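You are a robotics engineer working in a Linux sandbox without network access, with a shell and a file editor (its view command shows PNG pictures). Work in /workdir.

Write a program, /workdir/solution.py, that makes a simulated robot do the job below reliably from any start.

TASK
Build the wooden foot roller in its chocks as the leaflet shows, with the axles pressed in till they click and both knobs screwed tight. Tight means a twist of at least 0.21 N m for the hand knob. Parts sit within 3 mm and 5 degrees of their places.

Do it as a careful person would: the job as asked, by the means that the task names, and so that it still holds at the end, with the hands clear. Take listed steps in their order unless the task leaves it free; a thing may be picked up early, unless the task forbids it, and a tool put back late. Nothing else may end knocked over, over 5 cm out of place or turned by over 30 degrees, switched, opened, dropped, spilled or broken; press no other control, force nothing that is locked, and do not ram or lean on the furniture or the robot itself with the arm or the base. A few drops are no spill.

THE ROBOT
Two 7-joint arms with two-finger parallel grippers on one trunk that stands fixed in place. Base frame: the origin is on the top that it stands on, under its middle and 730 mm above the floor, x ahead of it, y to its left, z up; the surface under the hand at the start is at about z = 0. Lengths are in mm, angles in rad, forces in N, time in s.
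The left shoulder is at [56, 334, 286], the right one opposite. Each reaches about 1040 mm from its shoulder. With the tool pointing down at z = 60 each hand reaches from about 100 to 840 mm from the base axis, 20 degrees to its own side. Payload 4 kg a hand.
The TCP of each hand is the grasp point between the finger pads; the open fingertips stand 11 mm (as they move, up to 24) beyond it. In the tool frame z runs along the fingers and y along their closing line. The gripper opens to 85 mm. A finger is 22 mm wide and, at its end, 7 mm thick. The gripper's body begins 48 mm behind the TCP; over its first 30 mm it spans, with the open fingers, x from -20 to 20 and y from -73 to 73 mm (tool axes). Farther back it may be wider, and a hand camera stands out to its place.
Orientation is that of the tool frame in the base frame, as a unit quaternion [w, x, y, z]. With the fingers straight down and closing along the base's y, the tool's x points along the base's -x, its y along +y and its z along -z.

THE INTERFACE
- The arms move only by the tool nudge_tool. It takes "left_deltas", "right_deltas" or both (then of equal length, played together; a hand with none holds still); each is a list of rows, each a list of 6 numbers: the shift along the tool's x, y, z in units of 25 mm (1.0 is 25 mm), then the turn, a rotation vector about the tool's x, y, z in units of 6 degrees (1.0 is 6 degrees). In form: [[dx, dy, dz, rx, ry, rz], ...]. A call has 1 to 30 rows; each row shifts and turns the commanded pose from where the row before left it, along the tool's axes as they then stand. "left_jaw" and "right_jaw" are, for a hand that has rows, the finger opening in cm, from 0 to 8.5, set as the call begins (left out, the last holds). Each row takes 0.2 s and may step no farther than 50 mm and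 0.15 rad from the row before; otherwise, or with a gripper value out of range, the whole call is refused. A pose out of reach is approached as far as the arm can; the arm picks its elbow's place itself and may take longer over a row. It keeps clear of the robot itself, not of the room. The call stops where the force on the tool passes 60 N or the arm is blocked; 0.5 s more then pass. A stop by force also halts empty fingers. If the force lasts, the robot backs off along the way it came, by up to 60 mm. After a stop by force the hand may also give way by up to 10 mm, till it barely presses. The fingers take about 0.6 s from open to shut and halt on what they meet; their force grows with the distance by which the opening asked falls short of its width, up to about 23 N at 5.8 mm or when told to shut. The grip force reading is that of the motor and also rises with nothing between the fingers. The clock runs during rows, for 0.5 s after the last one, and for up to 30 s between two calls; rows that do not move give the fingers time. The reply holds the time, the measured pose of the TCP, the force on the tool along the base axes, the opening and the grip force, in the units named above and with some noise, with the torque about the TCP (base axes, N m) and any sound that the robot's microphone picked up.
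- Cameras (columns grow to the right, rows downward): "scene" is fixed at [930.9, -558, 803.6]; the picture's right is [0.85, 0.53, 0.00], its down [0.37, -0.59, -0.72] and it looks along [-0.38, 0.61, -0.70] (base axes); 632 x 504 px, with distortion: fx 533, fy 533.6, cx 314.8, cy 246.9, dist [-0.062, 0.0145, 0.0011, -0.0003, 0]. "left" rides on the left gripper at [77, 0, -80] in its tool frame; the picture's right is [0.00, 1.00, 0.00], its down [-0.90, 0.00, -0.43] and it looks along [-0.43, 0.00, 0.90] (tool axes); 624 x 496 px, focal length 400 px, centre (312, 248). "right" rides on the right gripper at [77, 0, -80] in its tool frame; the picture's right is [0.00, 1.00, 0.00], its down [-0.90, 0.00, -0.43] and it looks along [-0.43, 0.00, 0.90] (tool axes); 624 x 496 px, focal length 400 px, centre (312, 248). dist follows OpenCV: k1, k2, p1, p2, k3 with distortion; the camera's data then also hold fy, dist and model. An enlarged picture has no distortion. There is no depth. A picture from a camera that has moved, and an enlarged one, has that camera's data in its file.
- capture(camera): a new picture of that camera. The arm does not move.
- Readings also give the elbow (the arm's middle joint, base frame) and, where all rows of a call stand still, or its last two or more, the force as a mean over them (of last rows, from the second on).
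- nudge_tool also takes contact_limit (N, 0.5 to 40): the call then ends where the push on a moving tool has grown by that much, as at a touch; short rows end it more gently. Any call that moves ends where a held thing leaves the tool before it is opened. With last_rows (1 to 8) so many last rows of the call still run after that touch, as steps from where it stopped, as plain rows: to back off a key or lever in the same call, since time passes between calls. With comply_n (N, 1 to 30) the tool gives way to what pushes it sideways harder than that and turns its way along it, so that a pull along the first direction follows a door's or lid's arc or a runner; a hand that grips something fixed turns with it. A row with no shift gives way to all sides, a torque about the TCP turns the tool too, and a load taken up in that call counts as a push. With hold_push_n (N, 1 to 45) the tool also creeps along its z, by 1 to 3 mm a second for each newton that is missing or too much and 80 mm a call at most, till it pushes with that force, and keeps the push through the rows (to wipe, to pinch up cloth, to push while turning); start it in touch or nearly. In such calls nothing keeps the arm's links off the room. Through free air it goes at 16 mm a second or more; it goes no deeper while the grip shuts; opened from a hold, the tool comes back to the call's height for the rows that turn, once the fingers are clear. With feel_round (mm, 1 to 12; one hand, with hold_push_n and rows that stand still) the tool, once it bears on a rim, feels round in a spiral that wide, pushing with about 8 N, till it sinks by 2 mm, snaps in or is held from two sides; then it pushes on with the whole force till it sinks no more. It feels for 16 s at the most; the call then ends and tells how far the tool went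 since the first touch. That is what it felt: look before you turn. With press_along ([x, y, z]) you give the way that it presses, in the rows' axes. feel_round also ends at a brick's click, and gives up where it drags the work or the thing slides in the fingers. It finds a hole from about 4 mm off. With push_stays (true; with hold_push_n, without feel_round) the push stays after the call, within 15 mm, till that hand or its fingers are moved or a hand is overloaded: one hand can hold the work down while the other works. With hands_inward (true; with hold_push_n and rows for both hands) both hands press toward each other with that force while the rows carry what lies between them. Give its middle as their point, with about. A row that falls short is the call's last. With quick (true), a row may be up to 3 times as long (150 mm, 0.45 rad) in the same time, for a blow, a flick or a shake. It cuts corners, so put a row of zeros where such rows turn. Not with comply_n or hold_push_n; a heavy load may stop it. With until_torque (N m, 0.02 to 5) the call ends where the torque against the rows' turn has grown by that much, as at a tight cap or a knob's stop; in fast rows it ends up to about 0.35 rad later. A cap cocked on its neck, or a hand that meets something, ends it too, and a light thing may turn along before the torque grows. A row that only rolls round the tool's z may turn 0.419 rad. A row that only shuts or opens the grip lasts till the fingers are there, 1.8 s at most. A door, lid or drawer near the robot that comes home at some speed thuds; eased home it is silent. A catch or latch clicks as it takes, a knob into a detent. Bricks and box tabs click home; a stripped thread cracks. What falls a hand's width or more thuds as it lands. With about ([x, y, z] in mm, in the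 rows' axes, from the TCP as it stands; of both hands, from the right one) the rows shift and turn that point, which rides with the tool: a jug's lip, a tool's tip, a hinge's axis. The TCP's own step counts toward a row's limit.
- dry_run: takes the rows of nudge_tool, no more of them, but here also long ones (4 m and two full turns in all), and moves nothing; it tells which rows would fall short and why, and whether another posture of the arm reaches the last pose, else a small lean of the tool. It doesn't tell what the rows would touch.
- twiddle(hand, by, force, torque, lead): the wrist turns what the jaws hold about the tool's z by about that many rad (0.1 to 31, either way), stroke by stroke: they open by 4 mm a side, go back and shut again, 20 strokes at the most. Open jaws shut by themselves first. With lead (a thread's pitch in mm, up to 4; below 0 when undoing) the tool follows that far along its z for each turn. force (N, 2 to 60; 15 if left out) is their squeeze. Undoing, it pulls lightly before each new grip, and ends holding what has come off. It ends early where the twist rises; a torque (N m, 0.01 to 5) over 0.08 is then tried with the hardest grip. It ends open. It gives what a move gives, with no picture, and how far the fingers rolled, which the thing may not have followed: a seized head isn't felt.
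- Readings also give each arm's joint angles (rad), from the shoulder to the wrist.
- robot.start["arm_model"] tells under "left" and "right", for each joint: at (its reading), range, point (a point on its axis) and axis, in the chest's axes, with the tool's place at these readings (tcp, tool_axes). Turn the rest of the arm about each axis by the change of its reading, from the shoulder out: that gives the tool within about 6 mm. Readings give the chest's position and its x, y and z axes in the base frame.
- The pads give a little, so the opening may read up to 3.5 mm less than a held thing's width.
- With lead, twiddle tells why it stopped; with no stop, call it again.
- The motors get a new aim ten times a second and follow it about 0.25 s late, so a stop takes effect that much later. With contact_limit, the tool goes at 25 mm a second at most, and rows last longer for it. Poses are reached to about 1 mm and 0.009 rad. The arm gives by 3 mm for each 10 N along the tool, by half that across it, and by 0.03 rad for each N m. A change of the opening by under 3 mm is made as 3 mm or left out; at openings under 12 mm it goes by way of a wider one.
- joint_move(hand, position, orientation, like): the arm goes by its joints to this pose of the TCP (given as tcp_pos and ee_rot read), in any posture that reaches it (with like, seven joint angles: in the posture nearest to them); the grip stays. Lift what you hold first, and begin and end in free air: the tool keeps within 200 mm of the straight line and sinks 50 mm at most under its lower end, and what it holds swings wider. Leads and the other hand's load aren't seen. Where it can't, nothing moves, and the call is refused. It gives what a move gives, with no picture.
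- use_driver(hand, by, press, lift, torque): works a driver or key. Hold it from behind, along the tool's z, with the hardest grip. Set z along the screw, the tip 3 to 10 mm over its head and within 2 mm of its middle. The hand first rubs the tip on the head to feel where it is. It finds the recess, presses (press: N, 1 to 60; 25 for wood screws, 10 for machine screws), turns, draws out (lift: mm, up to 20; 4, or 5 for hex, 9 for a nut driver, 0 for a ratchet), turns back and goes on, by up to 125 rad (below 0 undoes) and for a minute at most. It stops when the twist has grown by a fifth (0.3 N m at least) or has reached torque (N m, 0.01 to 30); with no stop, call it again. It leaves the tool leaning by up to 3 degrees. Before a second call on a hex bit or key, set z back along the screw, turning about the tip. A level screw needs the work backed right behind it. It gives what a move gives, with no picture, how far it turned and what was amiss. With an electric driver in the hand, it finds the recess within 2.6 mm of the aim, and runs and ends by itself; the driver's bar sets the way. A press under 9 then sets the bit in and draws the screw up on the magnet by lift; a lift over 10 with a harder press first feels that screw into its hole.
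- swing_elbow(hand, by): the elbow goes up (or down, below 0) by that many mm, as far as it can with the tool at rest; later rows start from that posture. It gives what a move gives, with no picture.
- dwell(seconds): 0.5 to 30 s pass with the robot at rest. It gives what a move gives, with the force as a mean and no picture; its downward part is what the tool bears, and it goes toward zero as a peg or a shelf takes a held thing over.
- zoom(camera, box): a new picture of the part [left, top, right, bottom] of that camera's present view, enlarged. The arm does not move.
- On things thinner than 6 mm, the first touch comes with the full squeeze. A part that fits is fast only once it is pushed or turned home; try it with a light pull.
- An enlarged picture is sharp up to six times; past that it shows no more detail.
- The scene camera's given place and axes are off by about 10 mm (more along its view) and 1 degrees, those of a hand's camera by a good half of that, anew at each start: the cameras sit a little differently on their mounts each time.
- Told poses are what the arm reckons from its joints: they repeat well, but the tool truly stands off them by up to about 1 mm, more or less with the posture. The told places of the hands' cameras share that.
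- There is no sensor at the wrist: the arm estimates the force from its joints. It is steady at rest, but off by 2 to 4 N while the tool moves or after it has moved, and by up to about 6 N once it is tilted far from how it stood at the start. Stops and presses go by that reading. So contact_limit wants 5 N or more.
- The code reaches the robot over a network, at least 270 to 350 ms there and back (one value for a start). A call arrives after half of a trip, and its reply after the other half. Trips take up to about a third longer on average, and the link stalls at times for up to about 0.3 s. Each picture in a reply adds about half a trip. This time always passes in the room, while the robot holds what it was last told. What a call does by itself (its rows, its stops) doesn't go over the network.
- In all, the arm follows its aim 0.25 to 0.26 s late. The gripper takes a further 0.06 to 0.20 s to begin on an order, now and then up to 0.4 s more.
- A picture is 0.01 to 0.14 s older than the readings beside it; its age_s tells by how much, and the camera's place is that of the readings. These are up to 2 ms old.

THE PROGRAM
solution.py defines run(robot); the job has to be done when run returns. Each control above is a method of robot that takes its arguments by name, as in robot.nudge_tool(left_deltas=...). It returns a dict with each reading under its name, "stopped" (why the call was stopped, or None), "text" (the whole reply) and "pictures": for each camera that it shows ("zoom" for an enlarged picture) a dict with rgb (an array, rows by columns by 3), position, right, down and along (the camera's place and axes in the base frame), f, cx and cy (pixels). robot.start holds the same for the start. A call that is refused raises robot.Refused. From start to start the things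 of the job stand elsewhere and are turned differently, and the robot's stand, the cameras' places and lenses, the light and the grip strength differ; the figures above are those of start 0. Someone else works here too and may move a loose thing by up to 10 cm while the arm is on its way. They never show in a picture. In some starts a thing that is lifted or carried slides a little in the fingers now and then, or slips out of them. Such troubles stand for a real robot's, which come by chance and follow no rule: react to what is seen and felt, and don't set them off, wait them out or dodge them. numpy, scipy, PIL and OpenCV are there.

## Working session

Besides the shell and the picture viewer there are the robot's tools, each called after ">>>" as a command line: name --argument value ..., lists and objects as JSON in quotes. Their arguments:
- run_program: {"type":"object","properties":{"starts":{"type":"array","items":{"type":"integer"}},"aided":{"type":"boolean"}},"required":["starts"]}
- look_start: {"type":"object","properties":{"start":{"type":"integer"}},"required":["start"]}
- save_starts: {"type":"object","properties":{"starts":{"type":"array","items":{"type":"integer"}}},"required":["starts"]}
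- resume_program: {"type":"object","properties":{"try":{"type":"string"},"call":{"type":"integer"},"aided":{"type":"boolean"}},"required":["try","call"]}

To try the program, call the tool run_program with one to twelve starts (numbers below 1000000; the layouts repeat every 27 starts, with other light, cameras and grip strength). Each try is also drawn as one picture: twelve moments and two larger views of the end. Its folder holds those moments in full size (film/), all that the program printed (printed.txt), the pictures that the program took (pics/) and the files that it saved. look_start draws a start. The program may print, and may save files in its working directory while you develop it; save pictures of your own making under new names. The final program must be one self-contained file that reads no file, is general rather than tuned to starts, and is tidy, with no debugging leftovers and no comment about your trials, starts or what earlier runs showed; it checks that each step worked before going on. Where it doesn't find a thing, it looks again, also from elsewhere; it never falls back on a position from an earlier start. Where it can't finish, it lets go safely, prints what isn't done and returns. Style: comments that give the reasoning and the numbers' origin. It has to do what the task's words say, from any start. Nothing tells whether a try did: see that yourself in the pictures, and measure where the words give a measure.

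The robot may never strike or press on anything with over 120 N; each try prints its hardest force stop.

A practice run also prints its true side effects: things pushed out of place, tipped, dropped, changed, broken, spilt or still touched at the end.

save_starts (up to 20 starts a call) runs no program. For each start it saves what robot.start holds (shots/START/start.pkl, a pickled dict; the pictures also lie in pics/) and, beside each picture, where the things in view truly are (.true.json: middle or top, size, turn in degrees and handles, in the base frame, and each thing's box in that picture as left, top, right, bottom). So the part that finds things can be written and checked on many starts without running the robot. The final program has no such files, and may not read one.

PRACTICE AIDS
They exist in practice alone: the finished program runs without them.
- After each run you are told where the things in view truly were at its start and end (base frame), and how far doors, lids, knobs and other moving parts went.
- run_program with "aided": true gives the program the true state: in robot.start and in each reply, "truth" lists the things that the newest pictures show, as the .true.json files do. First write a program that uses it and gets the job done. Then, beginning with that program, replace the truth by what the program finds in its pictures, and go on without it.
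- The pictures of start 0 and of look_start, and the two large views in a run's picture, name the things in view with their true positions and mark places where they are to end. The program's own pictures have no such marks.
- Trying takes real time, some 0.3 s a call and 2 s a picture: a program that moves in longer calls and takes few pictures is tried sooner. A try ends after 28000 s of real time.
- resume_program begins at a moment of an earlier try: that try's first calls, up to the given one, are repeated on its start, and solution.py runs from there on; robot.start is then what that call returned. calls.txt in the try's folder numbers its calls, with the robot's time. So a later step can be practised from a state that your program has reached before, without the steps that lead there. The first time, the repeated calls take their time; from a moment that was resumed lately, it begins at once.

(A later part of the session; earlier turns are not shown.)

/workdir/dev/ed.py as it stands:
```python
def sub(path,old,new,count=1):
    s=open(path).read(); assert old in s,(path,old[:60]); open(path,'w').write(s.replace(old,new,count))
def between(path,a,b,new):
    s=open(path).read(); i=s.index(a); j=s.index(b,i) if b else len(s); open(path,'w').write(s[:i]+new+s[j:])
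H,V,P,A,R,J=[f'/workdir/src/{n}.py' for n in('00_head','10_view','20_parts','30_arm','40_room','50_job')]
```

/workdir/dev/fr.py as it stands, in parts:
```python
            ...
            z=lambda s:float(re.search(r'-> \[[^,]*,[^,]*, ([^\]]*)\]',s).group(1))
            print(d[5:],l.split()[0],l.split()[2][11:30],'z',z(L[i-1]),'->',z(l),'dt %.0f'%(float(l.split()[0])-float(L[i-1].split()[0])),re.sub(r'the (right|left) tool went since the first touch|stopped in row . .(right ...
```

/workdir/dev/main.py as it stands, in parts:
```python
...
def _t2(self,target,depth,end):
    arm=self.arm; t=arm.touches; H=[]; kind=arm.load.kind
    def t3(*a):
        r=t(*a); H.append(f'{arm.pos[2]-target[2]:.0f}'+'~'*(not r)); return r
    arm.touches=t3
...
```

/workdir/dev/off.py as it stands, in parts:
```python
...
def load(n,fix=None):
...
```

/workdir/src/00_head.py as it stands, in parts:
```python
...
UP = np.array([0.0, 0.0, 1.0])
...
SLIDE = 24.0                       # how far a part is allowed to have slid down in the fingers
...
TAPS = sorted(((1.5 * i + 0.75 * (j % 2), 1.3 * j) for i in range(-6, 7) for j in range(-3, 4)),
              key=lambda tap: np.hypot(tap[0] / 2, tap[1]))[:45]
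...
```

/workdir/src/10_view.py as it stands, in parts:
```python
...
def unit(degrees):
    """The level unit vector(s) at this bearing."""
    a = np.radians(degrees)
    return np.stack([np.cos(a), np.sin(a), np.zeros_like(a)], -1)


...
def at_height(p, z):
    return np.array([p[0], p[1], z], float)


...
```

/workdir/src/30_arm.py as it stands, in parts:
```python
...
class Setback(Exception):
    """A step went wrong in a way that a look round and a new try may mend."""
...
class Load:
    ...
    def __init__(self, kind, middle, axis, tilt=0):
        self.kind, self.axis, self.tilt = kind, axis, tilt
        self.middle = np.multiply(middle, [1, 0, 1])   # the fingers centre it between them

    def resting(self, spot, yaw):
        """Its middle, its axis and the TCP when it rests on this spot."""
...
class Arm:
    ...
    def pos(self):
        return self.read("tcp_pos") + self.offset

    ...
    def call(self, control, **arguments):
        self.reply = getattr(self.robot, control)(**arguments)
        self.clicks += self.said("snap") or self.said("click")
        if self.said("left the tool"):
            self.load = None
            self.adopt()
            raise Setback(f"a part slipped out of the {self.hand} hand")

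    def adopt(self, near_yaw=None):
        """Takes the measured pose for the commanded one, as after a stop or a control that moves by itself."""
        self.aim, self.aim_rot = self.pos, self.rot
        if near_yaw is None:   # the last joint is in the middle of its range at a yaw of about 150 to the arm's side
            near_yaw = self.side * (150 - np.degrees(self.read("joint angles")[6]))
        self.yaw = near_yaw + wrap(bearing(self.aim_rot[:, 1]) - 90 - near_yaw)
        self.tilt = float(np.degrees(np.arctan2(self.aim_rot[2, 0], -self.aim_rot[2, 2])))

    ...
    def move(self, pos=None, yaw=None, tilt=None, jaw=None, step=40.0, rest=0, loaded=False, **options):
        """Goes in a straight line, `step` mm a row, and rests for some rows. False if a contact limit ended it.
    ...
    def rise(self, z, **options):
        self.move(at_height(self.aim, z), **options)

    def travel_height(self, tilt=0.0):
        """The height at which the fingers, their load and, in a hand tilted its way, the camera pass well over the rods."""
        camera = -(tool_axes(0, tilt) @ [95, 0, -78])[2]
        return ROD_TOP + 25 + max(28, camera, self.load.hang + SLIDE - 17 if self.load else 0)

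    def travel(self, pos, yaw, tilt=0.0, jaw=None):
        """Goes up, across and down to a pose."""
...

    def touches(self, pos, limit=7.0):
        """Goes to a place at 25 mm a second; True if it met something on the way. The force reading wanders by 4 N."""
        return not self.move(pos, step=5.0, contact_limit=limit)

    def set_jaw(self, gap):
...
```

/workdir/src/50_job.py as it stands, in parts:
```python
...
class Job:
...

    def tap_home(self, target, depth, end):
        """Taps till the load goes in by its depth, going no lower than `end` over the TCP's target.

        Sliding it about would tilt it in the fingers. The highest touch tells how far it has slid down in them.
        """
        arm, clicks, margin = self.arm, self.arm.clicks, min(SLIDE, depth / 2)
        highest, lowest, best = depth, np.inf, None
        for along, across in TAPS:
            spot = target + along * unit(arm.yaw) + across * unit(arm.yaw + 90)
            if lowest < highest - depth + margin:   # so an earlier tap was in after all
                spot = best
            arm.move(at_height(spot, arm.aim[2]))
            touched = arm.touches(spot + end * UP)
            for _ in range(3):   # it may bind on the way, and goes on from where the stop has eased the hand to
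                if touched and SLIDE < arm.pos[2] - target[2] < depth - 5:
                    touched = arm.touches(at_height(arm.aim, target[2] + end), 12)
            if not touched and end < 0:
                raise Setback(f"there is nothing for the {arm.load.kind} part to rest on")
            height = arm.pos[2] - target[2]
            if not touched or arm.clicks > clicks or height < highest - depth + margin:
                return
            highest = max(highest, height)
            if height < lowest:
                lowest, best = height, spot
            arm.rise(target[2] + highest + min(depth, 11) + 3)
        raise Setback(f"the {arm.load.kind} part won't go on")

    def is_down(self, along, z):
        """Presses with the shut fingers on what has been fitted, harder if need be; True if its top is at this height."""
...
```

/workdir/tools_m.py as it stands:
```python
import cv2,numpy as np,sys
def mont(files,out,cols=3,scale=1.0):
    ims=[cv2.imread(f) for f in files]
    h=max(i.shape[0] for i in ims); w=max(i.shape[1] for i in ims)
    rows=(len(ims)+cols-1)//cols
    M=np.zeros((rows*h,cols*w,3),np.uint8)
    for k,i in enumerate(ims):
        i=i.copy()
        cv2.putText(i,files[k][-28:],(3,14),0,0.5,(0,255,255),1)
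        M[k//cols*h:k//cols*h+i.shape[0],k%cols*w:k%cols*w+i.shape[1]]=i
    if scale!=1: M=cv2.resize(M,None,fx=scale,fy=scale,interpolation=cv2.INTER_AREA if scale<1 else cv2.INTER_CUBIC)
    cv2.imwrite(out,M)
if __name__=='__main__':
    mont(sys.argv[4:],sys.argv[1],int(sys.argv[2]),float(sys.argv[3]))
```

```bash
cd /workdir; ls runs/020_start65 | grep -v '^v[0-9]'; grep -n -A16 'def feel_round' runs/020_start65/solution.py; grep -n -A34 'def lower' runs/020_start65/solution.py; grep -h -B1 -A3 'feel_round<' runs/01[5-9]*/log.txt runs/020*/log.txt | grep 'feel_round<' | sed -E "s/\{.*\} ->//; s/the (right|left) tool went since the first touch/went/" | cut -c1-330
```

```text
calls.txt
film
film.png
log.txt
pics
printed.txt
solution.py
991:    def feel_round(self):
992-        """Lets what the hand holds feel for its hole or its rod under a light push. If it finds none, it backs off."""
993-        before = self.clicks
994-        self.call("nudge_tool", **{f"{self.hand}_deltas": [[0.0] * 6] * 3}, hold_push_n=8, feel_round=5)
995-        found = bool(self.reply["stopped"]) or self.clicks > before
996-        self.adopt(self.yaw)
997-        if not found:   # out of any hole that it may be in; some 6 mm of this only take the push away
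998-            self.rise(self.aim[2] + 20, loaded=True)
999-            self.adopt(self.yaw)
1000-        return found
1001-
1002-    def set_jaw(self, gap):
1003-        self.move(jaw=gap, rest=3, loaded=True)
1004-
1005-    def descend(self, pos):
1006-        """Comes straight down to a grip, feeling its way. A first stop may be the force reading's wander."""
1007-        self.move(at_height(pos, self.aim[2]))
1517:    def lower(self, place, rim, bottom):
1518-        """Brings the load over a place on the base rail, past the height `rim`, till it is felt to rest at `bottom`."""
1519-        arm, load, width, clicks = self.arm, self.arm.load, self.arm.gap, self.arm.clicks
1520-        yaw = self.yaw_at_rail(arm, arm.rail)
1521-        target = planned = load.resting(arm.rail.point(place, 0, bottom), yaw)[2]
1522-        # A lower roller has to slide down the last 30 mm by itself, as the axle's top would meet the palm.
1523-        short = max(0.0, rim + 4 - PALM - target[2])
1524-        try:
1525-            arm.travel(target + UP * (rim - bottom + SLIDE + 8), yaw)
1526-            for aside in (7, -7, 0, 0):
1527-                if not arm.touches(target + UP * (short if short > 8 else -8)):
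1528-                    if short > 8:
1529-                        return
1530-                    raise Setback(f"there is nothing for the {load.kind} part to rest on")
1531-                # An early touch, but past the rim, means that it is home and has slid in the fingers.
1532-                if arm.clicks > clicks or arm.pos[2] - target[2] < min(SLIDE, rim - bottom - 2):
1533-                    return
1534-                if not arm.feel_round():   # the fingers centre it between them, so it can be off only along the pads
1535-                    target = planned + aside * unit(yaw)
1536-                    arm.touches(at_height(target, arm.aim[2]))
1537-                elif load.kind == "axle" or arm.pos[2] - target[2] < SLIDE:
1538-                    return
1539-                else:
1540-                    target = at_height(arm.aim, target[2])
1541-            raise Setback(f"the {load.kind} part won't go on")
1542-        except Setback:
1543-            if arm.load is not None or level(arm.pos - target) > 6:
1544-                raise
1545-        # It slipped out right over its place and may have fallen home, so the fingers feel for it there.
1546-        arm.set_jaw(round(width) + 16)
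1547-        arm.descend(target + (short - 2) * UP)
1548-        arm.close_on(width)
1549-        arm.load = load
1550-
1551-    def is_down(self, along, z):
116.0 r feel_round<lower<press_axle   [534.4, -55.8, 91.2] y-89.8 F[-0.7, 1.3, 2.2] gap 8.1 ['went: [2.1, -0.5, -11.0]', 'stopped in row 3 (right hand): it sank and bears again, or is held from two sides']
117.1 r rise<feel_round<lower   -> [534.3, -56.1, 98.0] y-89.8 F[1.7, 0.8, -1.5] gap 8.1 
666.8 r feel_round<lower<_l2   [530.6, -118.5, 91.5] y-90.3 F[0.7, -1.3, 0.6] gap 8.0 ['went: [-2.3, -5.1, -12.1]', 'heard: snap', 'stopped in row 3 (right hand): it sank and bears again, or is held from two sides']
667.8 r rise<feel_round<lower   -> [531.4, -118.9, 97.0] y-90.4 F[3.1, -1.3, -1.8] gap 8.0 
129.6 r feel_round<lower<_l2   [530.7, -159.2, 89.8] y-89.5 F[2.6, 1.6, -0.2] gap 8.0 ['went: [-2.2, -2.5, -1.7]', 'heard: snap', 'stopped in row 3 (right hand): it sank and bears again, or is held from two sides']
329.4 r feel_round<lower<_l2   [529.9, -117.8, 91.3] y-90.0 F[0.6, -0.6, 1.6] gap 8.0 ['went: [-2.2, -3.0, -11.4]', 'stopped in row 3 (right hand): it sank and bears again, or is held from two sides']
365.7 r feel_round<lower<_l2   [530.2, -77.7, 91.6] y-90.1 F[0.5, -0.5, 0.8] gap 8.0 ['went: [-2.7, -3.2, -10.9]', 'stopped in row 3 (right hand): it sank and bears again, or is held from two sides']
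219.3 r feel_round<lower<_l2   [532.8, -113.9, 88.5] y-90.3 F[0.2, -3.4, -0.8] gap 8.1 ['went: [-0.9, 0.6, -2.5]', 'heard: snap', 'stopped in row 3 (right hand): it sank and bears again, or is held from two sides']
1445.8 r feel_round<lower<_l2   [528.5, -73.9, 152.5] y-89.8 F[-0.2, -1.7, -0.2] gap 45.9 ['went: [-5.1, 0.4, -6.9]', 'stopped in row 3 (right hand): it sank and bears again, or is held from two sides']
579.5 l feel_round<lower<_l2   [485.8, 9.4, 90.2] y89.4 F[-1.2, -0.4, 0.0] gap 8.0 ['went: [2.1, 6.3, -12.5]', 'stopped in row 3 (left hand): it sank and bears again, or is held from two sides']
126.0 r feel_round<lower<_l2   [531.8, -156.7, 90.3] y-89.5 F[0.2, 2.9, -3.5] gap 8.1 ['went: [-2.1, -1.5, -1.2]', 'heard: snap', 'stopped in row 3 (right hand): it sank and bears again, or is held from two sides']
462.5 r feel_round<lower<_l2   [533.1, -72.3, 109.5] y-90.1 F[-1.9, -2.3, -1.4] gap 8.1 ['went: [-1.0, 0.8, -11.4]', 'heard: snap', 'stopped in row 3 (right hand): it sank and bears again, or is held from two sides']
481.3 r feel_round<lower<_l2   [531.1, -74.9, 110.0] y-90.7 F[2.5, 6.4, 8.5] gap 8.1 ['went: [-2.1, -1.5, 0.3]']
482.5 r rise<feel_round<lower   -> [531.0, -75.8, 111.7] y-90.8 F[5.0, 7.5, -7.3] gap 8.1 
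492.6 r feel_round<lower<_l2   [532.2, -74.6, 109.5] y-91.1 F[-0.4, 0.1, -1.5] gap 8.1 ['went: [-0.9, -1.1, -0.1]', 'stopped in row 3 (right hand): it sank and bears again, or is held from two sides']
511.4 r feel_round<lower<_l2   [532.8, -73.7, 109.3] y-91.7 F[-1.0, -1.7, 6.8] gap 8.1 ['went: [0.2, 0.6, -0.2]']
512.4 r rise<feel_round<lower   -> [531.8, -75.3, 112.2] y-91.8 F[0.7, -0.9, -5.8] gap 8.1 
711.5 r feel_round<press_axle<fit   [526.2, -72.6, 83.1] y-89.8 F[-2.0, -4.9, 7.6] gap 8.1 ['went: [-6.6, 3.3, 0.1]', 'stops so far: 1']
712.6 r rise<feel_round<press_axle   -> [523.4, -70.7, 87.7] y-89.9 F[-1.7, -1.0, -1.9] gap 8.1 ['stops so far: 1']
740.2 r feel_round<press_axle<fit   [522.9, -76.4, 83.2] y-89.8 F[3.1, -0.2, 6.1] gap 8.1 ['went: [-1.8, -5.9, 0.0]', 'stops so far: 1']
741.2 r rise<feel_round<press_axle   -> [519.3, -76.8, 87.6] y-89.9 F[0.3, -1.4, -2.2] gap 8.1 ['stops so far: 1']
768.9 r feel_round<press_axle<fit   [518.3, -83.4, 83.1] y-90.0 F[4.6, -1.7, 6.1] gap 8.1 ['went: [-1.2, -6.5, 0.0]', 'stops so far: 1']
769.9 r rise<feel_round<press_axle   -> [514.7, -82.9, 88.5] y-89.7 F[1.8, -0.8, -1.8] gap 8.1 ['stops so far: 1']
429.0 l feel_round<lower<_l2   [535.8, 7.5, 89.1] y89.6 F[0.0, 0.3, 1.9] gap 8.0 ['went: [1.0, 3.8, -13.0]', 'stopped in row 3 (left hand): it sank and bears again, or is held from two sides']
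245.3 r feel_round<lower<press_axle   [534.3, -22.1, 90.2] y-88.9 F[-4.1, 2.0, 6.8] gap 8.0 ['went: [0.4, 1.0, -1.0]']
246.3 r rise<feel_round<lower   -> [535.2, -25.6, 106.7] y-89.1 F[-1.4, 0.0, -0.5] gap 8.0 
266.4 r feel_round<lower<press_axle   [527.7, -33.3, 100.6] y-89.3 F[2.2, -1.5, 9.4] gap 8.0 ['went: [-5.2, -3.4, -0.5]']
267.4 r rise<feel_round<lower   -> [524.8, -32.5, 114.8] y-89.1 F[0.0, -1.0, 0.3] gap 8.0 
288.4 r feel_round<lower<press_axle   [528.5, -13.9, 100.1] y-89.2 F[1.5, -4.5, 9.7] gap 8.0 ['went: [-5.3, 2.8, -0.4]']
289.4 r rise<feel_round<lower   -> [527.5, -13.1, 114.8] y-89.2 F[0.1, -1.0, 0.7] gap 8.0 
316.2 r feel_round<press_axle<fit   [536.3, -28.1, 93.4] y-88.5 F[2.0, 3.6, 8.6] gap 8.0 ['went: [3.1, -5.0, -4.5]']
317.2 r rise<feel_round<press_axle   -> [535.1, -30.9, 108.6] y-88.5 F[-1.0, -1.0, 2.2] gap 8.0 
348.0 r feel_round<press_axle<fit   [547.1, -17.0, 52.7] y-92.5 F[1.0, -0.8, 7.8] gap 8.0 ['went: [11.1, 0.4, -1.4]']
349.0 r rise<feel_round<press_axle   -> [544.8, -17.3, 67.2] y-92.4 F[-1.2, -1.8, 0.7] gap 8.0 
378.5 r feel_round<press_axle<fit   [547.2, -12.1, 53.6] y-93.0 F[-3.1, -1.6, 8.1] gap 8.0 ['went: [2.0, 5.1, 0.9]']
379.7 r rise<feel_round<press_axle   -> [547.1, -11.4, 68.9] y-92.9 F[-0.1, -1.3, 1.8] gap 8.0 
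247.0 r feel_round<lower<press_axle   [533.9, 7.2, 93.0] y-90.5 F[-0.9, -0.5, 0.9] gap 8.1 ['went: [0.1, 0.8, -10.0]', 'stopped in row 3 (right hand): it sank and bears again, or is held from two sides']
1186.8 l feel_round<lower<fit   [532.9, 48.7, 171.1] y89.4 F[2.8, -0.1, 6.5] gap 31.2 ['went: [-0.3, 0.1, -0.8]']
1187.8 l rise<feel_round<lower   -> [529.4, 48.0, 174.8] y89.6 F[4.2, -6.3, -18.5] gap 31.2 
1470.5 r feel_round<lower<fit   [532.1, -196.4, 172.2] y-90.4 F[1.2, 0.9, 6.6] gap 31.6 ['went: [-1.2, 0.1, -1.2]']
1471.5 r rise<feel_round<lower   -> [528.2, -195.2, 179.0] y-90.2 F[2.7, 4.9, -15.0] gap 32.0 
202.2 r feel_round<lower<press_axle   [531.7, -157.3, 89.9] y-90.1 F[-0.9, 2.1, -0.6] gap 8.0 ['went: [-1.8, -2.0, -1.9]', 'heard: snap', 'stopped in row 3 (right hand): it sank and bears again, or is held from two sides']
234.2 r feel_round<lower<press_axle   [532.7, -116.6, 90.6] y-90.1 F[-0.4, 1.9, 0.0] gap 8.0 ['went: [-1.1, -0.9, -11.5]', 'heard: snap', 'stopped in row 3 (right hand): it sank and bears again, or is held from two sides']
305.2 r feel_round<lower<press_axle   [530.6, -31.8, 91.5] y-89.8 F[-0.8, 2.1, 1.3] gap 8.0 ['went: [-2.8, 1.1, -11.0]', 'stopped in row 3 (right hand): it sank and bears again, or is held from two sides']
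345.1 r feel_round<lower<press_axle   [531.0, 7.3, 92.3] y-90.0 F[-0.6, 1.5, 0.6] gap 8.0 ['went: [-3.6, 2.9, -11.4]', 'stopped in row 3 (right hand): it sank and bears again, or is held from two sides']
111.5 r feel_round<lower<press_axle   [533.4, -55.6, 90.0] y-89.7 F[0.8, -1.0, 1.2] gap 8.0 ['went: [-0.1, -1.0, -0.9]', 'heard: snap', 'stopped in row 3 (right hand): it sank and bears again, or is held from two sides']
948.5 l feel_round<lower<fit   [532.5, -96.5, 172.0] y90.5 F[-3.3, 0.6, 8.7] gap 31.3 ['went: [-0.5, 0.4, -0.1]']
949.6 l rise<feel_round<lower   -> [534.4, -94.9, 186.9] y90.6 F[1.8, 1.9, -0.5] gap 31.3 
970.1 l feel_round<lower<fit   [530.8, -96.5, 172.7] y90.5 F[0.8, 0.5, 1.0] gap 31.3 ['went: [-1.4, -7.2, -7.1]', 'stopped in row 3 (left hand): it sank and bears again, or is held from two sides']
118.3 r feel_round<lower<press_axle   [533.1, -154.0, 91.8] y-90.2 F[-0.1, -0.8, -0.9] gap 8.0 ['went: [-2.3, 2.6, -10.3]', 'stopped in row 3 (right hand): it sank and bears again, or is held from two sides']
129.4 r feel_round<press_axle<fit   [533.6, -156.8, 88.1] y-90.0 F[-0.6, -4.3, 0.0] gap 8.0 ['went: [-0.3, -2.9, -0.2]', 'heard: snap', 'stopped in row 3 (right hand): it sank and bears again, or is held from two sides']
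177.2 r feel_round<lower<press_axle   [534.3, -112.2, 89.2] y-89.8 F[-1.2, 1.4, 6.2] gap 8.0 ['went: [0.0, -0.2, -1.1]']
178.3 r rise<feel_round<lower   -> [533.0, -114.3, 104.7] y-90.3 F[0.5, -0.4, -2.6] gap 8.0 
195.2 r feel_round<lower<press_axle   [534.1, -114.0, 88.9] y-90.1 F[-1.1, -1.0, 0.4] gap 8.0 ['went: [0.6, 5.3, -10.9]', 'stopped in row 3 (right hand): it sank and bears again, or is held from two sides']
655.2 r feel_round<lower<fit   [536.6, -189.8, 231.5] y-90.0 F[-1.5, 1.2, 5.9] gap 20.0 ['went: [3.2, 4.1, -2.6]']
656.3 r rise<feel_round<lower   -> [537.0, -191.4, 246.7] y-90.0 F[-0.5, -0.4, -1.3] gap 20.0 
676.9 r feel_round<lower<fit   [528.9, -198.1, 228.9] y-90.1 F[-2.2, -3.6, 8.7] gap 18.4 ['went: [-4.4, 4.4, -3.3]']
677.9 r rise<feel_round<lower   -> [528.2, -197.4, 243.9] y-90.2 F[-0.2, -1.3, -0.9] gap 18.4 
698.7 r feel_round<lower<fit   [536.8, -182.5, 224.8] y-88.1 F[-2.7, 3.7, 8.5] gap 18.4 ['went: [3.6, 5.0, -3.7]']
699.7 r rise<feel_round<lower   -> [537.1, -185.9, 240.8] y-88.1 F[-0.5, -0.6, -1.9] gap 18.4 
720.9 r feel_round<lower<fit   [539.5, -206.5, 176.4] y-88.0 F[0.3, -0.6, 0.1] gap 18.4 ['went: [6.1, -11.5, -50.3]', 'stopped in row 3 (right hand): it sank and bears again, or is held from two sides']
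213.4 r feel_round<lower<press_axle   [533.3, -16.4, 91.3] y-90.0 F[0.4, 0.0, 1.5] gap 8.1 ['went: [1.3, -1.8, -11.0]', 'stopped in row 3 (right hand): it sank and bears again, or is held from two sides']
843.1 r feel_round<lower<fit   [533.5, -98.5, 140.5] y-89.8 F[-0.6, 0.3, -1.1] gap 20.0 
844.1 r rise<feel_round<lower   -> [533.6, -97.7, 160.8] y-89.8 F[-0.8, 1.3, -1.9] gap 20.0 
868.7 r feel_round<lower<fit   [532.0, -95.9, 107.1] y-89.7 F[0.0, -2.7, 7.8] gap 20.0 ['went: [-1.0, 4.2, -2.8]']
869.8 r rise<feel_round<lower   -> [531.0, -95.2, 121.8] y-89.9 F[2.5, -1.7, -3.4] gap 19.5 
913.5 l feel_round<lower<fit   [534.4, 146.0, 154.1] y89.8 F[-1.3, -0.2, -0.5] gap 20.0 
914.5 l rise<feel_round<lower   -> [534.4, 146.6, 173.8] y89.8 F[0.2, -0.1, -1.5] gap 20.0 
932.2 l feel_round<lower<fit   [531.0, 147.0, 108.8] y89.7 F[2.1, 0.2, -0.3] gap 20.0 ['went: [-3.1, -0.9, 0.2]', 'stopped in row 3 (left hand): it sank and bears again, or is held from two sides']
1296.8 l feel_round<lower<fit   [533.7, -96.0, 173.9] y89.6 F[-0.6, -1.1, 0.2] gap 31.2 ['went: [-0.5, 0.9, -7.4]', 'stopped in row 3 (left hand): it sank and bears again, or is held from two sides']
173.2 r feel_round<lower<press_axle   [533.1, -56.2, 90.9] y-89.8 F[-0.3, 0.0, 2.2] gap 8.1 ['went: [-0.1, -0.8, -1.0]', 'heard: snap', 'stopped in row 3 (right hand): it sank and bears again, or is held from two sides']
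241.1 r feel_round<lower<press_axle   [533.6, 25.3, 91.8] y-90.3 F[0.6, 0.2, 1.9] gap 8.1 ['went: [-0.6, -0.4, -9.8]', 'stopped in row 3 (right hand): it sank and bears again, or is held from two sides']
1038.0 l feel_round<lower<fit   [534.0, 146.3, 173.8] y90.0 F[-1.4, -0.4, -1.0] gap 30.7 ['went: [-0.3, 0.2, -7.0]', 'stopped in row 3 (left hand): it sank and bears again, or is held from two sides']
```

```bash
cd /workdir; cat > tmp/p.py <<'E'
from ed import *
between(J,"    def tap_home(","    def is_down(",'''    def tap_home(self, target, depth, end):
        """Taps till the load goes in by its depth, going no lower than `end` over the TCP's target.

        Sliding it about would tilt it in the fingers. The touches on the rim tell how far it has slid down in them.
        """
        arm, clicks, margin = self.arm, self.arm.clicks, min(SLIDE, depth / 2)
        rim, last, again = depth, None, None
        for count, (along, across) in enumerate(TAPS):
            spot = target + along * unit(arm.yaw) + across * unit(arm.yaw + 90) if again is None else again
            arm.move(at_height(spot, arm.aim[2]))
            touched = arm.touches(spot + end * UP, speed=25 if depth > 40 else 10)
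            for _ in range(3):   # it may bind on the way, and goes on from where the stop has eased the hand to
                if touched and SLIDE < arm.pos[2] - target[2] < depth - 5:
                    touched = arm.touches(at_height(arm.aim, target[2] + end), 12)
            if not touched and end < 0:
                raise Setback(f"there is nothing for the {arm.load.kind} part to rest on")
            height = arm.pos[2] - target[2]
            if not touched or arm.clicks > clicks or height < rim - depth + margin:
                return
            again = last if height > rim + depth - margin else None   # then the last tap was in after all
            # An axle that was picked up from the mat may be 6 mm off, and bears sliding better than many taps.
            if arm.load.kind == "axle" and count == 2 and again is None and arm.feel_round():
                return
            rim, last = height if height > rim - 2.5 else rim, spot
            arm.rise(target[2] + rim + min(depth, 11) + 3, loaded=True)
        raise Setback(f"the {arm.load.kind} part won't go on")

''')
sub(A,'''    def touches(self, pos, limit=7.0):
        """Goes to a place at 25 mm a second; True if it met something on the way. The force reading wanders by 4 N."""
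        return not self.move(pos, step=5.0, contact_limit=limit)
''','''    def touches(self, pos, limit=7.0, speed=25):
        """Goes to a place at so many mm a second; True if it met something on the way. The force reading wanders by 4 N."""
        return not self.move(pos, step=0.2 * speed, contact_limit=limit)

    def feel_round(self):
        """Lets what the hand holds feel for its hole under a light push; True if it sank in."""
        z = self.pos[2]
        self.call("nudge_tool", **{f"{self.hand}_deltas": [[0.0] * 6] * 3}, hold_push_n=8, feel_round=6)
        self.adopt(self.yaw)
        return bool(self.reply["stopped"]) or self.pos[2] < z - 5.5
''')
sub(A,'''        self.middle = np.multiply(middle, [1, 0, 1])   # the fingers centre it between them
''','''        self.middle = np.multiply(middle, [1, 0, 1])   # the fingers centre it between them
        self.slide = 2 * SLIDE if kind == "axle" else SLIDE   # an axle is held twice as deep as the rest
''')
sub(A,"self.load.hang + SLIDE - 17","self.load.hang + self.load.slide - 17")
sub(J,"arm.travel(target + UP * (rim - bottom + SLIDE + 8), yaw)","arm.travel(target + UP * (rim - bottom + load.slide + 8), yaw)")
E
PYTHONPATH=dev python3 tmp/p.py; sed -i 's/def t3(\*a):/def t3(*a,**k):/; s/r=t(\*a); H/r=t(*a,**k); H/' dev/main.py; cat dev/mk.sh; cat dev/mock.py
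```

```text
# mk.sh "PLAN dict" -> dev build with injected drops
cd /workdir; sed "s/__PLAN__/$1/" dev/inject.py > tmp/inj.py; ./build.sh dev/log.py dev/main.py tmp/inj.py
# control-flow test of solution.py with a kinematic mock and a simple world (vision results patched). args: layout seed p_touch p_slip
import sys,os,pickle,json,numpy as np,tempfile,copy
from scipy.spatial.transform import Rotation as Ro
arg=lambda i,d:type(d)(sys.argv[i]) if len(sys.argv)>i else d
n=arg(1,0); rng=np.random.default_rng(arg(2,0)); P=arg(3,0.); PS=arg(4,0.)
os.chdir(tempfile.mkdtemp()); G={'__name__':'sol'}; exec(compile(open('/workdir/solution.py').read(),'solution.py','exec'),G); globals().update({k:v for k,v in G.items() if not k.startswith('__') and k not in('print',)})
th={}
for c in ['scene','left','right']:
    for t in json.load(open(f'/workdir/shots/{n}/pics/000_{c}.true.json'))['things']: th[(t['name'],tuple(t['centre']))]=t
T=list(th.values()); sp=[t['centre'] for t in T if t['name']=='spacer']; base=Rail([sp[0][0]-100,np.mean(sp,0)[1],28],90)
tr=[t for t in T if 'holes' in t['name']][0]; stand=Rail(base.point(-300,-95,36),90)
W=[Part(t['name'].split()[0],t['centre'],unit(t['yaw']+90.) if t['tilt']>45 else UP) for t in T if 'roller' in t['name'] or t['name']=='spacer']+[Part('knob',base.point(350,-90,24)),Part('knob',base.point(400,130,24))]
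W+=[Part('axle',stand.point(p,0,76)) for p in STAND_PLACES]; held={}
def frames():
    f=sys._getframe()
    while f: yield f; f=f.f_back
def job(): return next(f.f_locals['self'] for f in frames() if isinstance(f.f_locals.get('self'),Job))
def local(fn,name): return next((f.f_locals.get(name) for f in frames() if f.f_code.co_name==fn),None)
def drop(kind,p):
    j=job(); g=j.ground()
    for _ in range(300):
        q=Part(kind,p+np.r_[rng.normal(0,40+_/4,2),0],unit(rng.uniform(0,360)) if rng.random()<.7 or kind=='axle' else UP*(rng.choice([1,-1]) if kind=='knob' else 1))
        if kind=='axle' and rng.random()<.4: q=Part(kind,base.point(rng.uniform(-80,60),rng.choice([-41,-60,-83])),unit(90.))
        q.middle[2]=g.height(q.middle)+(q.radius if q.lying else q.length/2); pts=q.spine() if q.lying else q.middle[None]
        if base.covers(q.middle,MAT_SIZE) and min(b.beside(pts).min() for b in j.round_things())>q.radius: break
    W.append(q); print('  DROP',kind,np.round(base.local(q.middle)),int(q.middle[2]),q.axis.round(1))
class M:
    class Refused(Exception): pass
    def __init__(s):
        s.start=pickle.load(open(f'/workdir/shots/{n}/start.pkl','rb')); s.st={k:v for k,v in s.start.items() if k not in('pictures','arm_model')}; s.n=0
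    def rep(s,**k): s.n+=1; return {'truth':T,**s.st,'time':0.,'text':'heard: snap rose to the torque every row is in reach','stopped':None,'pictures':{},**k}
    def nudge_tool(s,**k):
        h='left' if 'left_deltas' in k else 'right'; p=np.array(s.st[h+'_tcp_pos'],float); R=Ro.from_quat(np.roll(s.st[h+'_ee_rot'],-1)); assert 1<=len(k[h+'_deltas'])<=30
        for r in k[h+'_deltas']:
            r=np.array(r); assert np.linalg.norm(r[:3])<=2 and np.linalg.norm(r[3:])*6<=8.59,r
            p+=R.apply(r[:3]*25); R=R*Ro.from_rotvec(r[3:]*6,degrees=True)
        s.st[h+'_tcp_pos']=p.tolist(); s.st[h+'_ee_rot']=np.roll(R.as_quat(),1).tolist(); s.st[h+'_moment']=[0,0,0.5*np.any(np.array(k[h+'_deltas'])[:,5])]; R=R.as_matrix()
        if local('shove','lane') and k.get('contact_limit')==15:
            q=min(W,key=lambda q:level(q.middle-local('shove','part').middle)); q.middle=q.middle+local('shove','length')*local('shove','way'); print('  shove',local('shove','length'),local('shove','aside'),local('shove','tilt'))
        if h+'_jaw' in k:
            assert 0<=k[h+'_jaw']<=8.5; w=local('close_on','width') or 0; gr=local('take','grip')
            if w and gr:
                q=min(W,key=lambda q:level(q.middle-gr.part.middle)); W.remove(q); held[h]=(q.kind,(q.middle-p)@R,q.axis@R)
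                if not q.upright or gr.tilt: print('  take',h,q.kind,'yaw',round(gr.yaw),'tilt',gr.tilt,'turn',gr.turn,'along',gr.along,'ends' if gr.by_ends else '','cost',round(gr.cost))
            elif w and local('hand_over','load'):
                o=[x for x in held][0]; kind,m,a=held.pop(o); Ro_=Ro.from_quat(np.roll(s.st[o+'_ee_rot'],-1)); held[h]=(kind,(s.st[o+'_tcp_pos']+Ro_.apply(m)-p)@R,Ro_.apply(a)@R); print('  handed',np.round(held[h][1:],1).tolist())
            elif w and local('lower','load'): w=0
            elif k[h+'_jaw'] and h in held and not local('twist','arm') and not local('screw_knob','arm'):
                kind,m,a=held.pop(h); q=Part(kind,p+R@m,R@a)
                if kind not in ONE_WAY_UP and q.axis[2]<-.5: q.axis=-q.axis
                if local('put_down','load'):
                    if kind=='axle' and not q.lying: q.axis=unit(bearing(q.axis))
                    print('  put',kind,np.round(base.local(q.middle)),round(q.middle[2]),q.axis.round(1)); q.middle[2]=12+(q.radius if q.lying else q.length/2); W.append(q)
                elif local('t2','yaw') is not None: drop(kind,p)
                else: assert q.upright and min(level(q.middle-base.point(x)) for x in TOP_PLACES)<3,(q.middle,q.axis)
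            elif k[h+'_jaw'] and local('screw_knob','arm'): held.pop(h,None)
            s.st[h+'_finger_gap']=k[h+'_jaw']*10 or w
        elif h in held and rng.random()<PS and not local('screw_knob','arm') and not local('press_axle','before') is None or (h in held and h+'_jaw' not in k and not local('screw_knob','arm') and rng.random()<PS):
            drop(held.pop(h)[0],p); s.st[h+'_finger_gap']=0.; return s.rep(stopped='x',text='the held thing left the tool')
        if 'contact_limit' in k and local('tap_home','arm') and p[2]<local('lower','target')[2]+(D:=local('tap_home','depth')*(rng.random()<10*P)):
            s.st[h+'_tcp_pos'][2]=local('lower','target')[2]+D; return s.rep(stopped='x',text='as much as was asked')
        if 'contact_limit' in k and local('is_down','seat') is not None:
            s.st[h+'_tcp_pos'][2]=local('is_down','seat')[2]; return s.rep(stopped='x',text='as much as was asked')
        if 'contact_limit' in k and rng.random()<P: return s.rep(stopped='x',text='as much as was asked')
        return s.rep()
    def joint_move(s,hand,position,orientation,like): s.st[hand+'_tcp_pos']=position; s.st[hand+'_ee_rot']=orientation; return s.rep()
    def dry_run(s,**k): assert len(list(k.values())[0])<=30; return s.rep()
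    def twiddle(s,**k): return s.rep()
    def dwell(s,**k): return s.rep()
    def capture(s,camera):
        if camera=="scene": return s.rep(truth=T)
        R=Ro.from_quat(np.roll(s.st[camera+'_ee_rot'],-1)).as_matrix(); A=R@CAMERA_AXES
        return s.rep(pictures={camera:{**s.start['pictures'][camera],'position':np.array(s.st[camera+'_tcp_pos'])+R@CAMERA_POS,'right':A[:,0],'down':A[:,1],'along':A[:,2]}})
done=set()
def both(name,f):
    o=G[name]
    def g(*a,**k):
        if name not in done and name!='lying_parts': done.add(name); o(*a,**k)
        return f(*a,**k)
    G[name]=g
cp=copy.deepcopy
def at(p):
    q=[q for q in W if q.kind==p.kind and level(q.middle-p.middle)<15]; return cp(q[0]) if q else None
def sl(v,g,p,b):
    q=at(p)
    if q and q.kind not in ONE_WAY_UP and q.axis@p.axis<0: q.axis=-q.axis
    return 1,q
both('upright_parts',lambda v,g:[cp(p) if p.kind!='knob' else Part('knob',at_height(p.middle,g.height(p.middle)+12)) for p in W if p.kind=='knob' or(p.upright and p.kind!='axle')])
both('lying_parts',lambda v,g,kind,b,c,d:[Part(kind,p.middle,unit(bearing(p.axis)%180)) for p in W if p.kind==kind and p.lying])
both('find_base_rail',lambda v:base); both('adjust_camera',lambda v,r,f:(f,r,6,.1))
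both('find_bar',lambda v,b,size,top,o:(job().top or Rail(at_height(tr['centre'],28),tr['yaw'])) if top==28 else stand)
both('refine_bar',lambda v,b,s:b); both('sight_upright',lambda v,p:at(p) if rng.random()>P/4 else None); both('find_top_rail',lambda v:job().top)
both('sight_lying',sl); both('sight_knob',lambda v,g,p:at(p))
both('holes_near',lambda v,r,pl,rad:{p:r.point(p) for p in pl if rad!=STAND_HOLE_RADIUS or not any(q.upright and level(q.middle-r.point(p))<3 for q in W)})
_f=Job.fetch; said=set()
def f2(self,parts):
    r=_f(self,parts)
    for p in parts:
        t=f"  STUCK {p.kind} {np.round(base.local(p.middle))} {p.axis.round(1)} near {[(q.kind,np.round(base.local(q.middle)).tolist()) for q in self.parts if q is not p and level(q.middle-p.middle)<130]} open {len(self.open)}"
        if not r and t not in said: said.add(t); print(t)
    return r
Job.fetch=f2
m=M(); G['run'](m); print(m.n,'calls',os.getcwd())
```

```bash
cd /workdir; cat > tmp/p.py <<'E'
from ed import *
sub(A,'''        """Lets what the hand holds feel for its hole under a light push; True if it sank in."""
        z = self.pos[2]
        self.call("nudge_tool", **{f"{self.hand}_deltas": [[0.0] * 6] * 3}, hold_push_n=8, feel_round=6)
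        self.adopt(self.yaw)
        return bool(self.reply["stopped"]) or self.pos[2] < z - 5.5
''','''        """Lets what the hand holds feel for its hole under a light push; True if it sank in, else the hand backs off."""
        z = self.pos[2]
        self.call("nudge_tool", **{f"{self.hand}_deltas": [[0.0] * 6] * 3}, hold_push_n=8, feel_round=6)
        found = bool(self.reply["stopped"]) or self.pos[2] < z - 5.5
        self.adopt(self.yaw)
        if not found:
            self.rise(z + 15, loaded=True)
            self.adopt(self.yaw)
        return found
''')
sub(J,"arm.rise(target[2] + rim + min(depth, 11) + 3, loaded=True)","arm.rise(target[2] + rim + min(depth, 11) + 3)")
E
PYTHONPATH=dev python3 tmp/p.py; bash dev/mk.sh "{'axle':[2,5]}"; python3 dev/mock.py 15 1 0.02 0 | tail -8; ls shots/24/pics; python3 tools_m.py tmp/o.png 3 1 shots/24/pics/000_scene.png shots/24/pics/000_left.png shots/24/pics/000_right.png
```

```text
1828 solution.py
  shove 45 0 0
Setback: the axle part had to be pushed clear.
  take right axle yaw -90 tilt -20 turn 0 along 40  cost 60
  put axle [-353.   67.] 6 [-0. -1.  0.]
  take right axle yaw -90 tilt 0 turn 0 along -40  cost 25
  handed [[-0.0, 0.0, 15.0], [0.0, -0.0, -1.0]]
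The foot roller is built.
699 calls /tmp/tmplh6o15_p
000_left.json
000_left.png
000_left.true.json
000_right.json
000_right.png
000_right.true.json
000_scene.json
000_scene.png
000_scene.true.json
```

View /workdir/tmp/o.png

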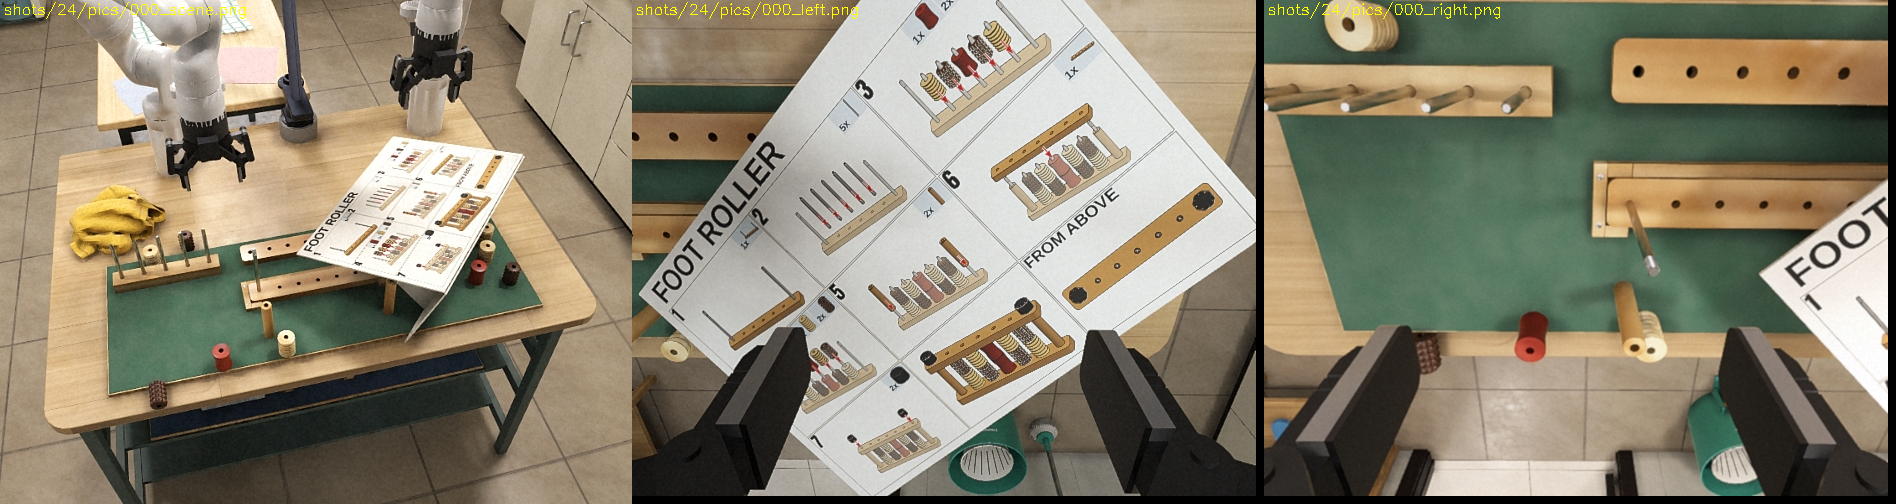

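```bash
cd /workdir; bash dev/mk.sh "{'axle':[3]}"; python3 dev/mock.py 4 2 0.02 0 | tail -3
```

```text
1828 solution.py
  handed [[-0.0, -0.0, 15.0], [-0.0, -0.0, -1.0]]
The foot roller is built.
512 calls /tmp/tmp1c8pqx9e
```

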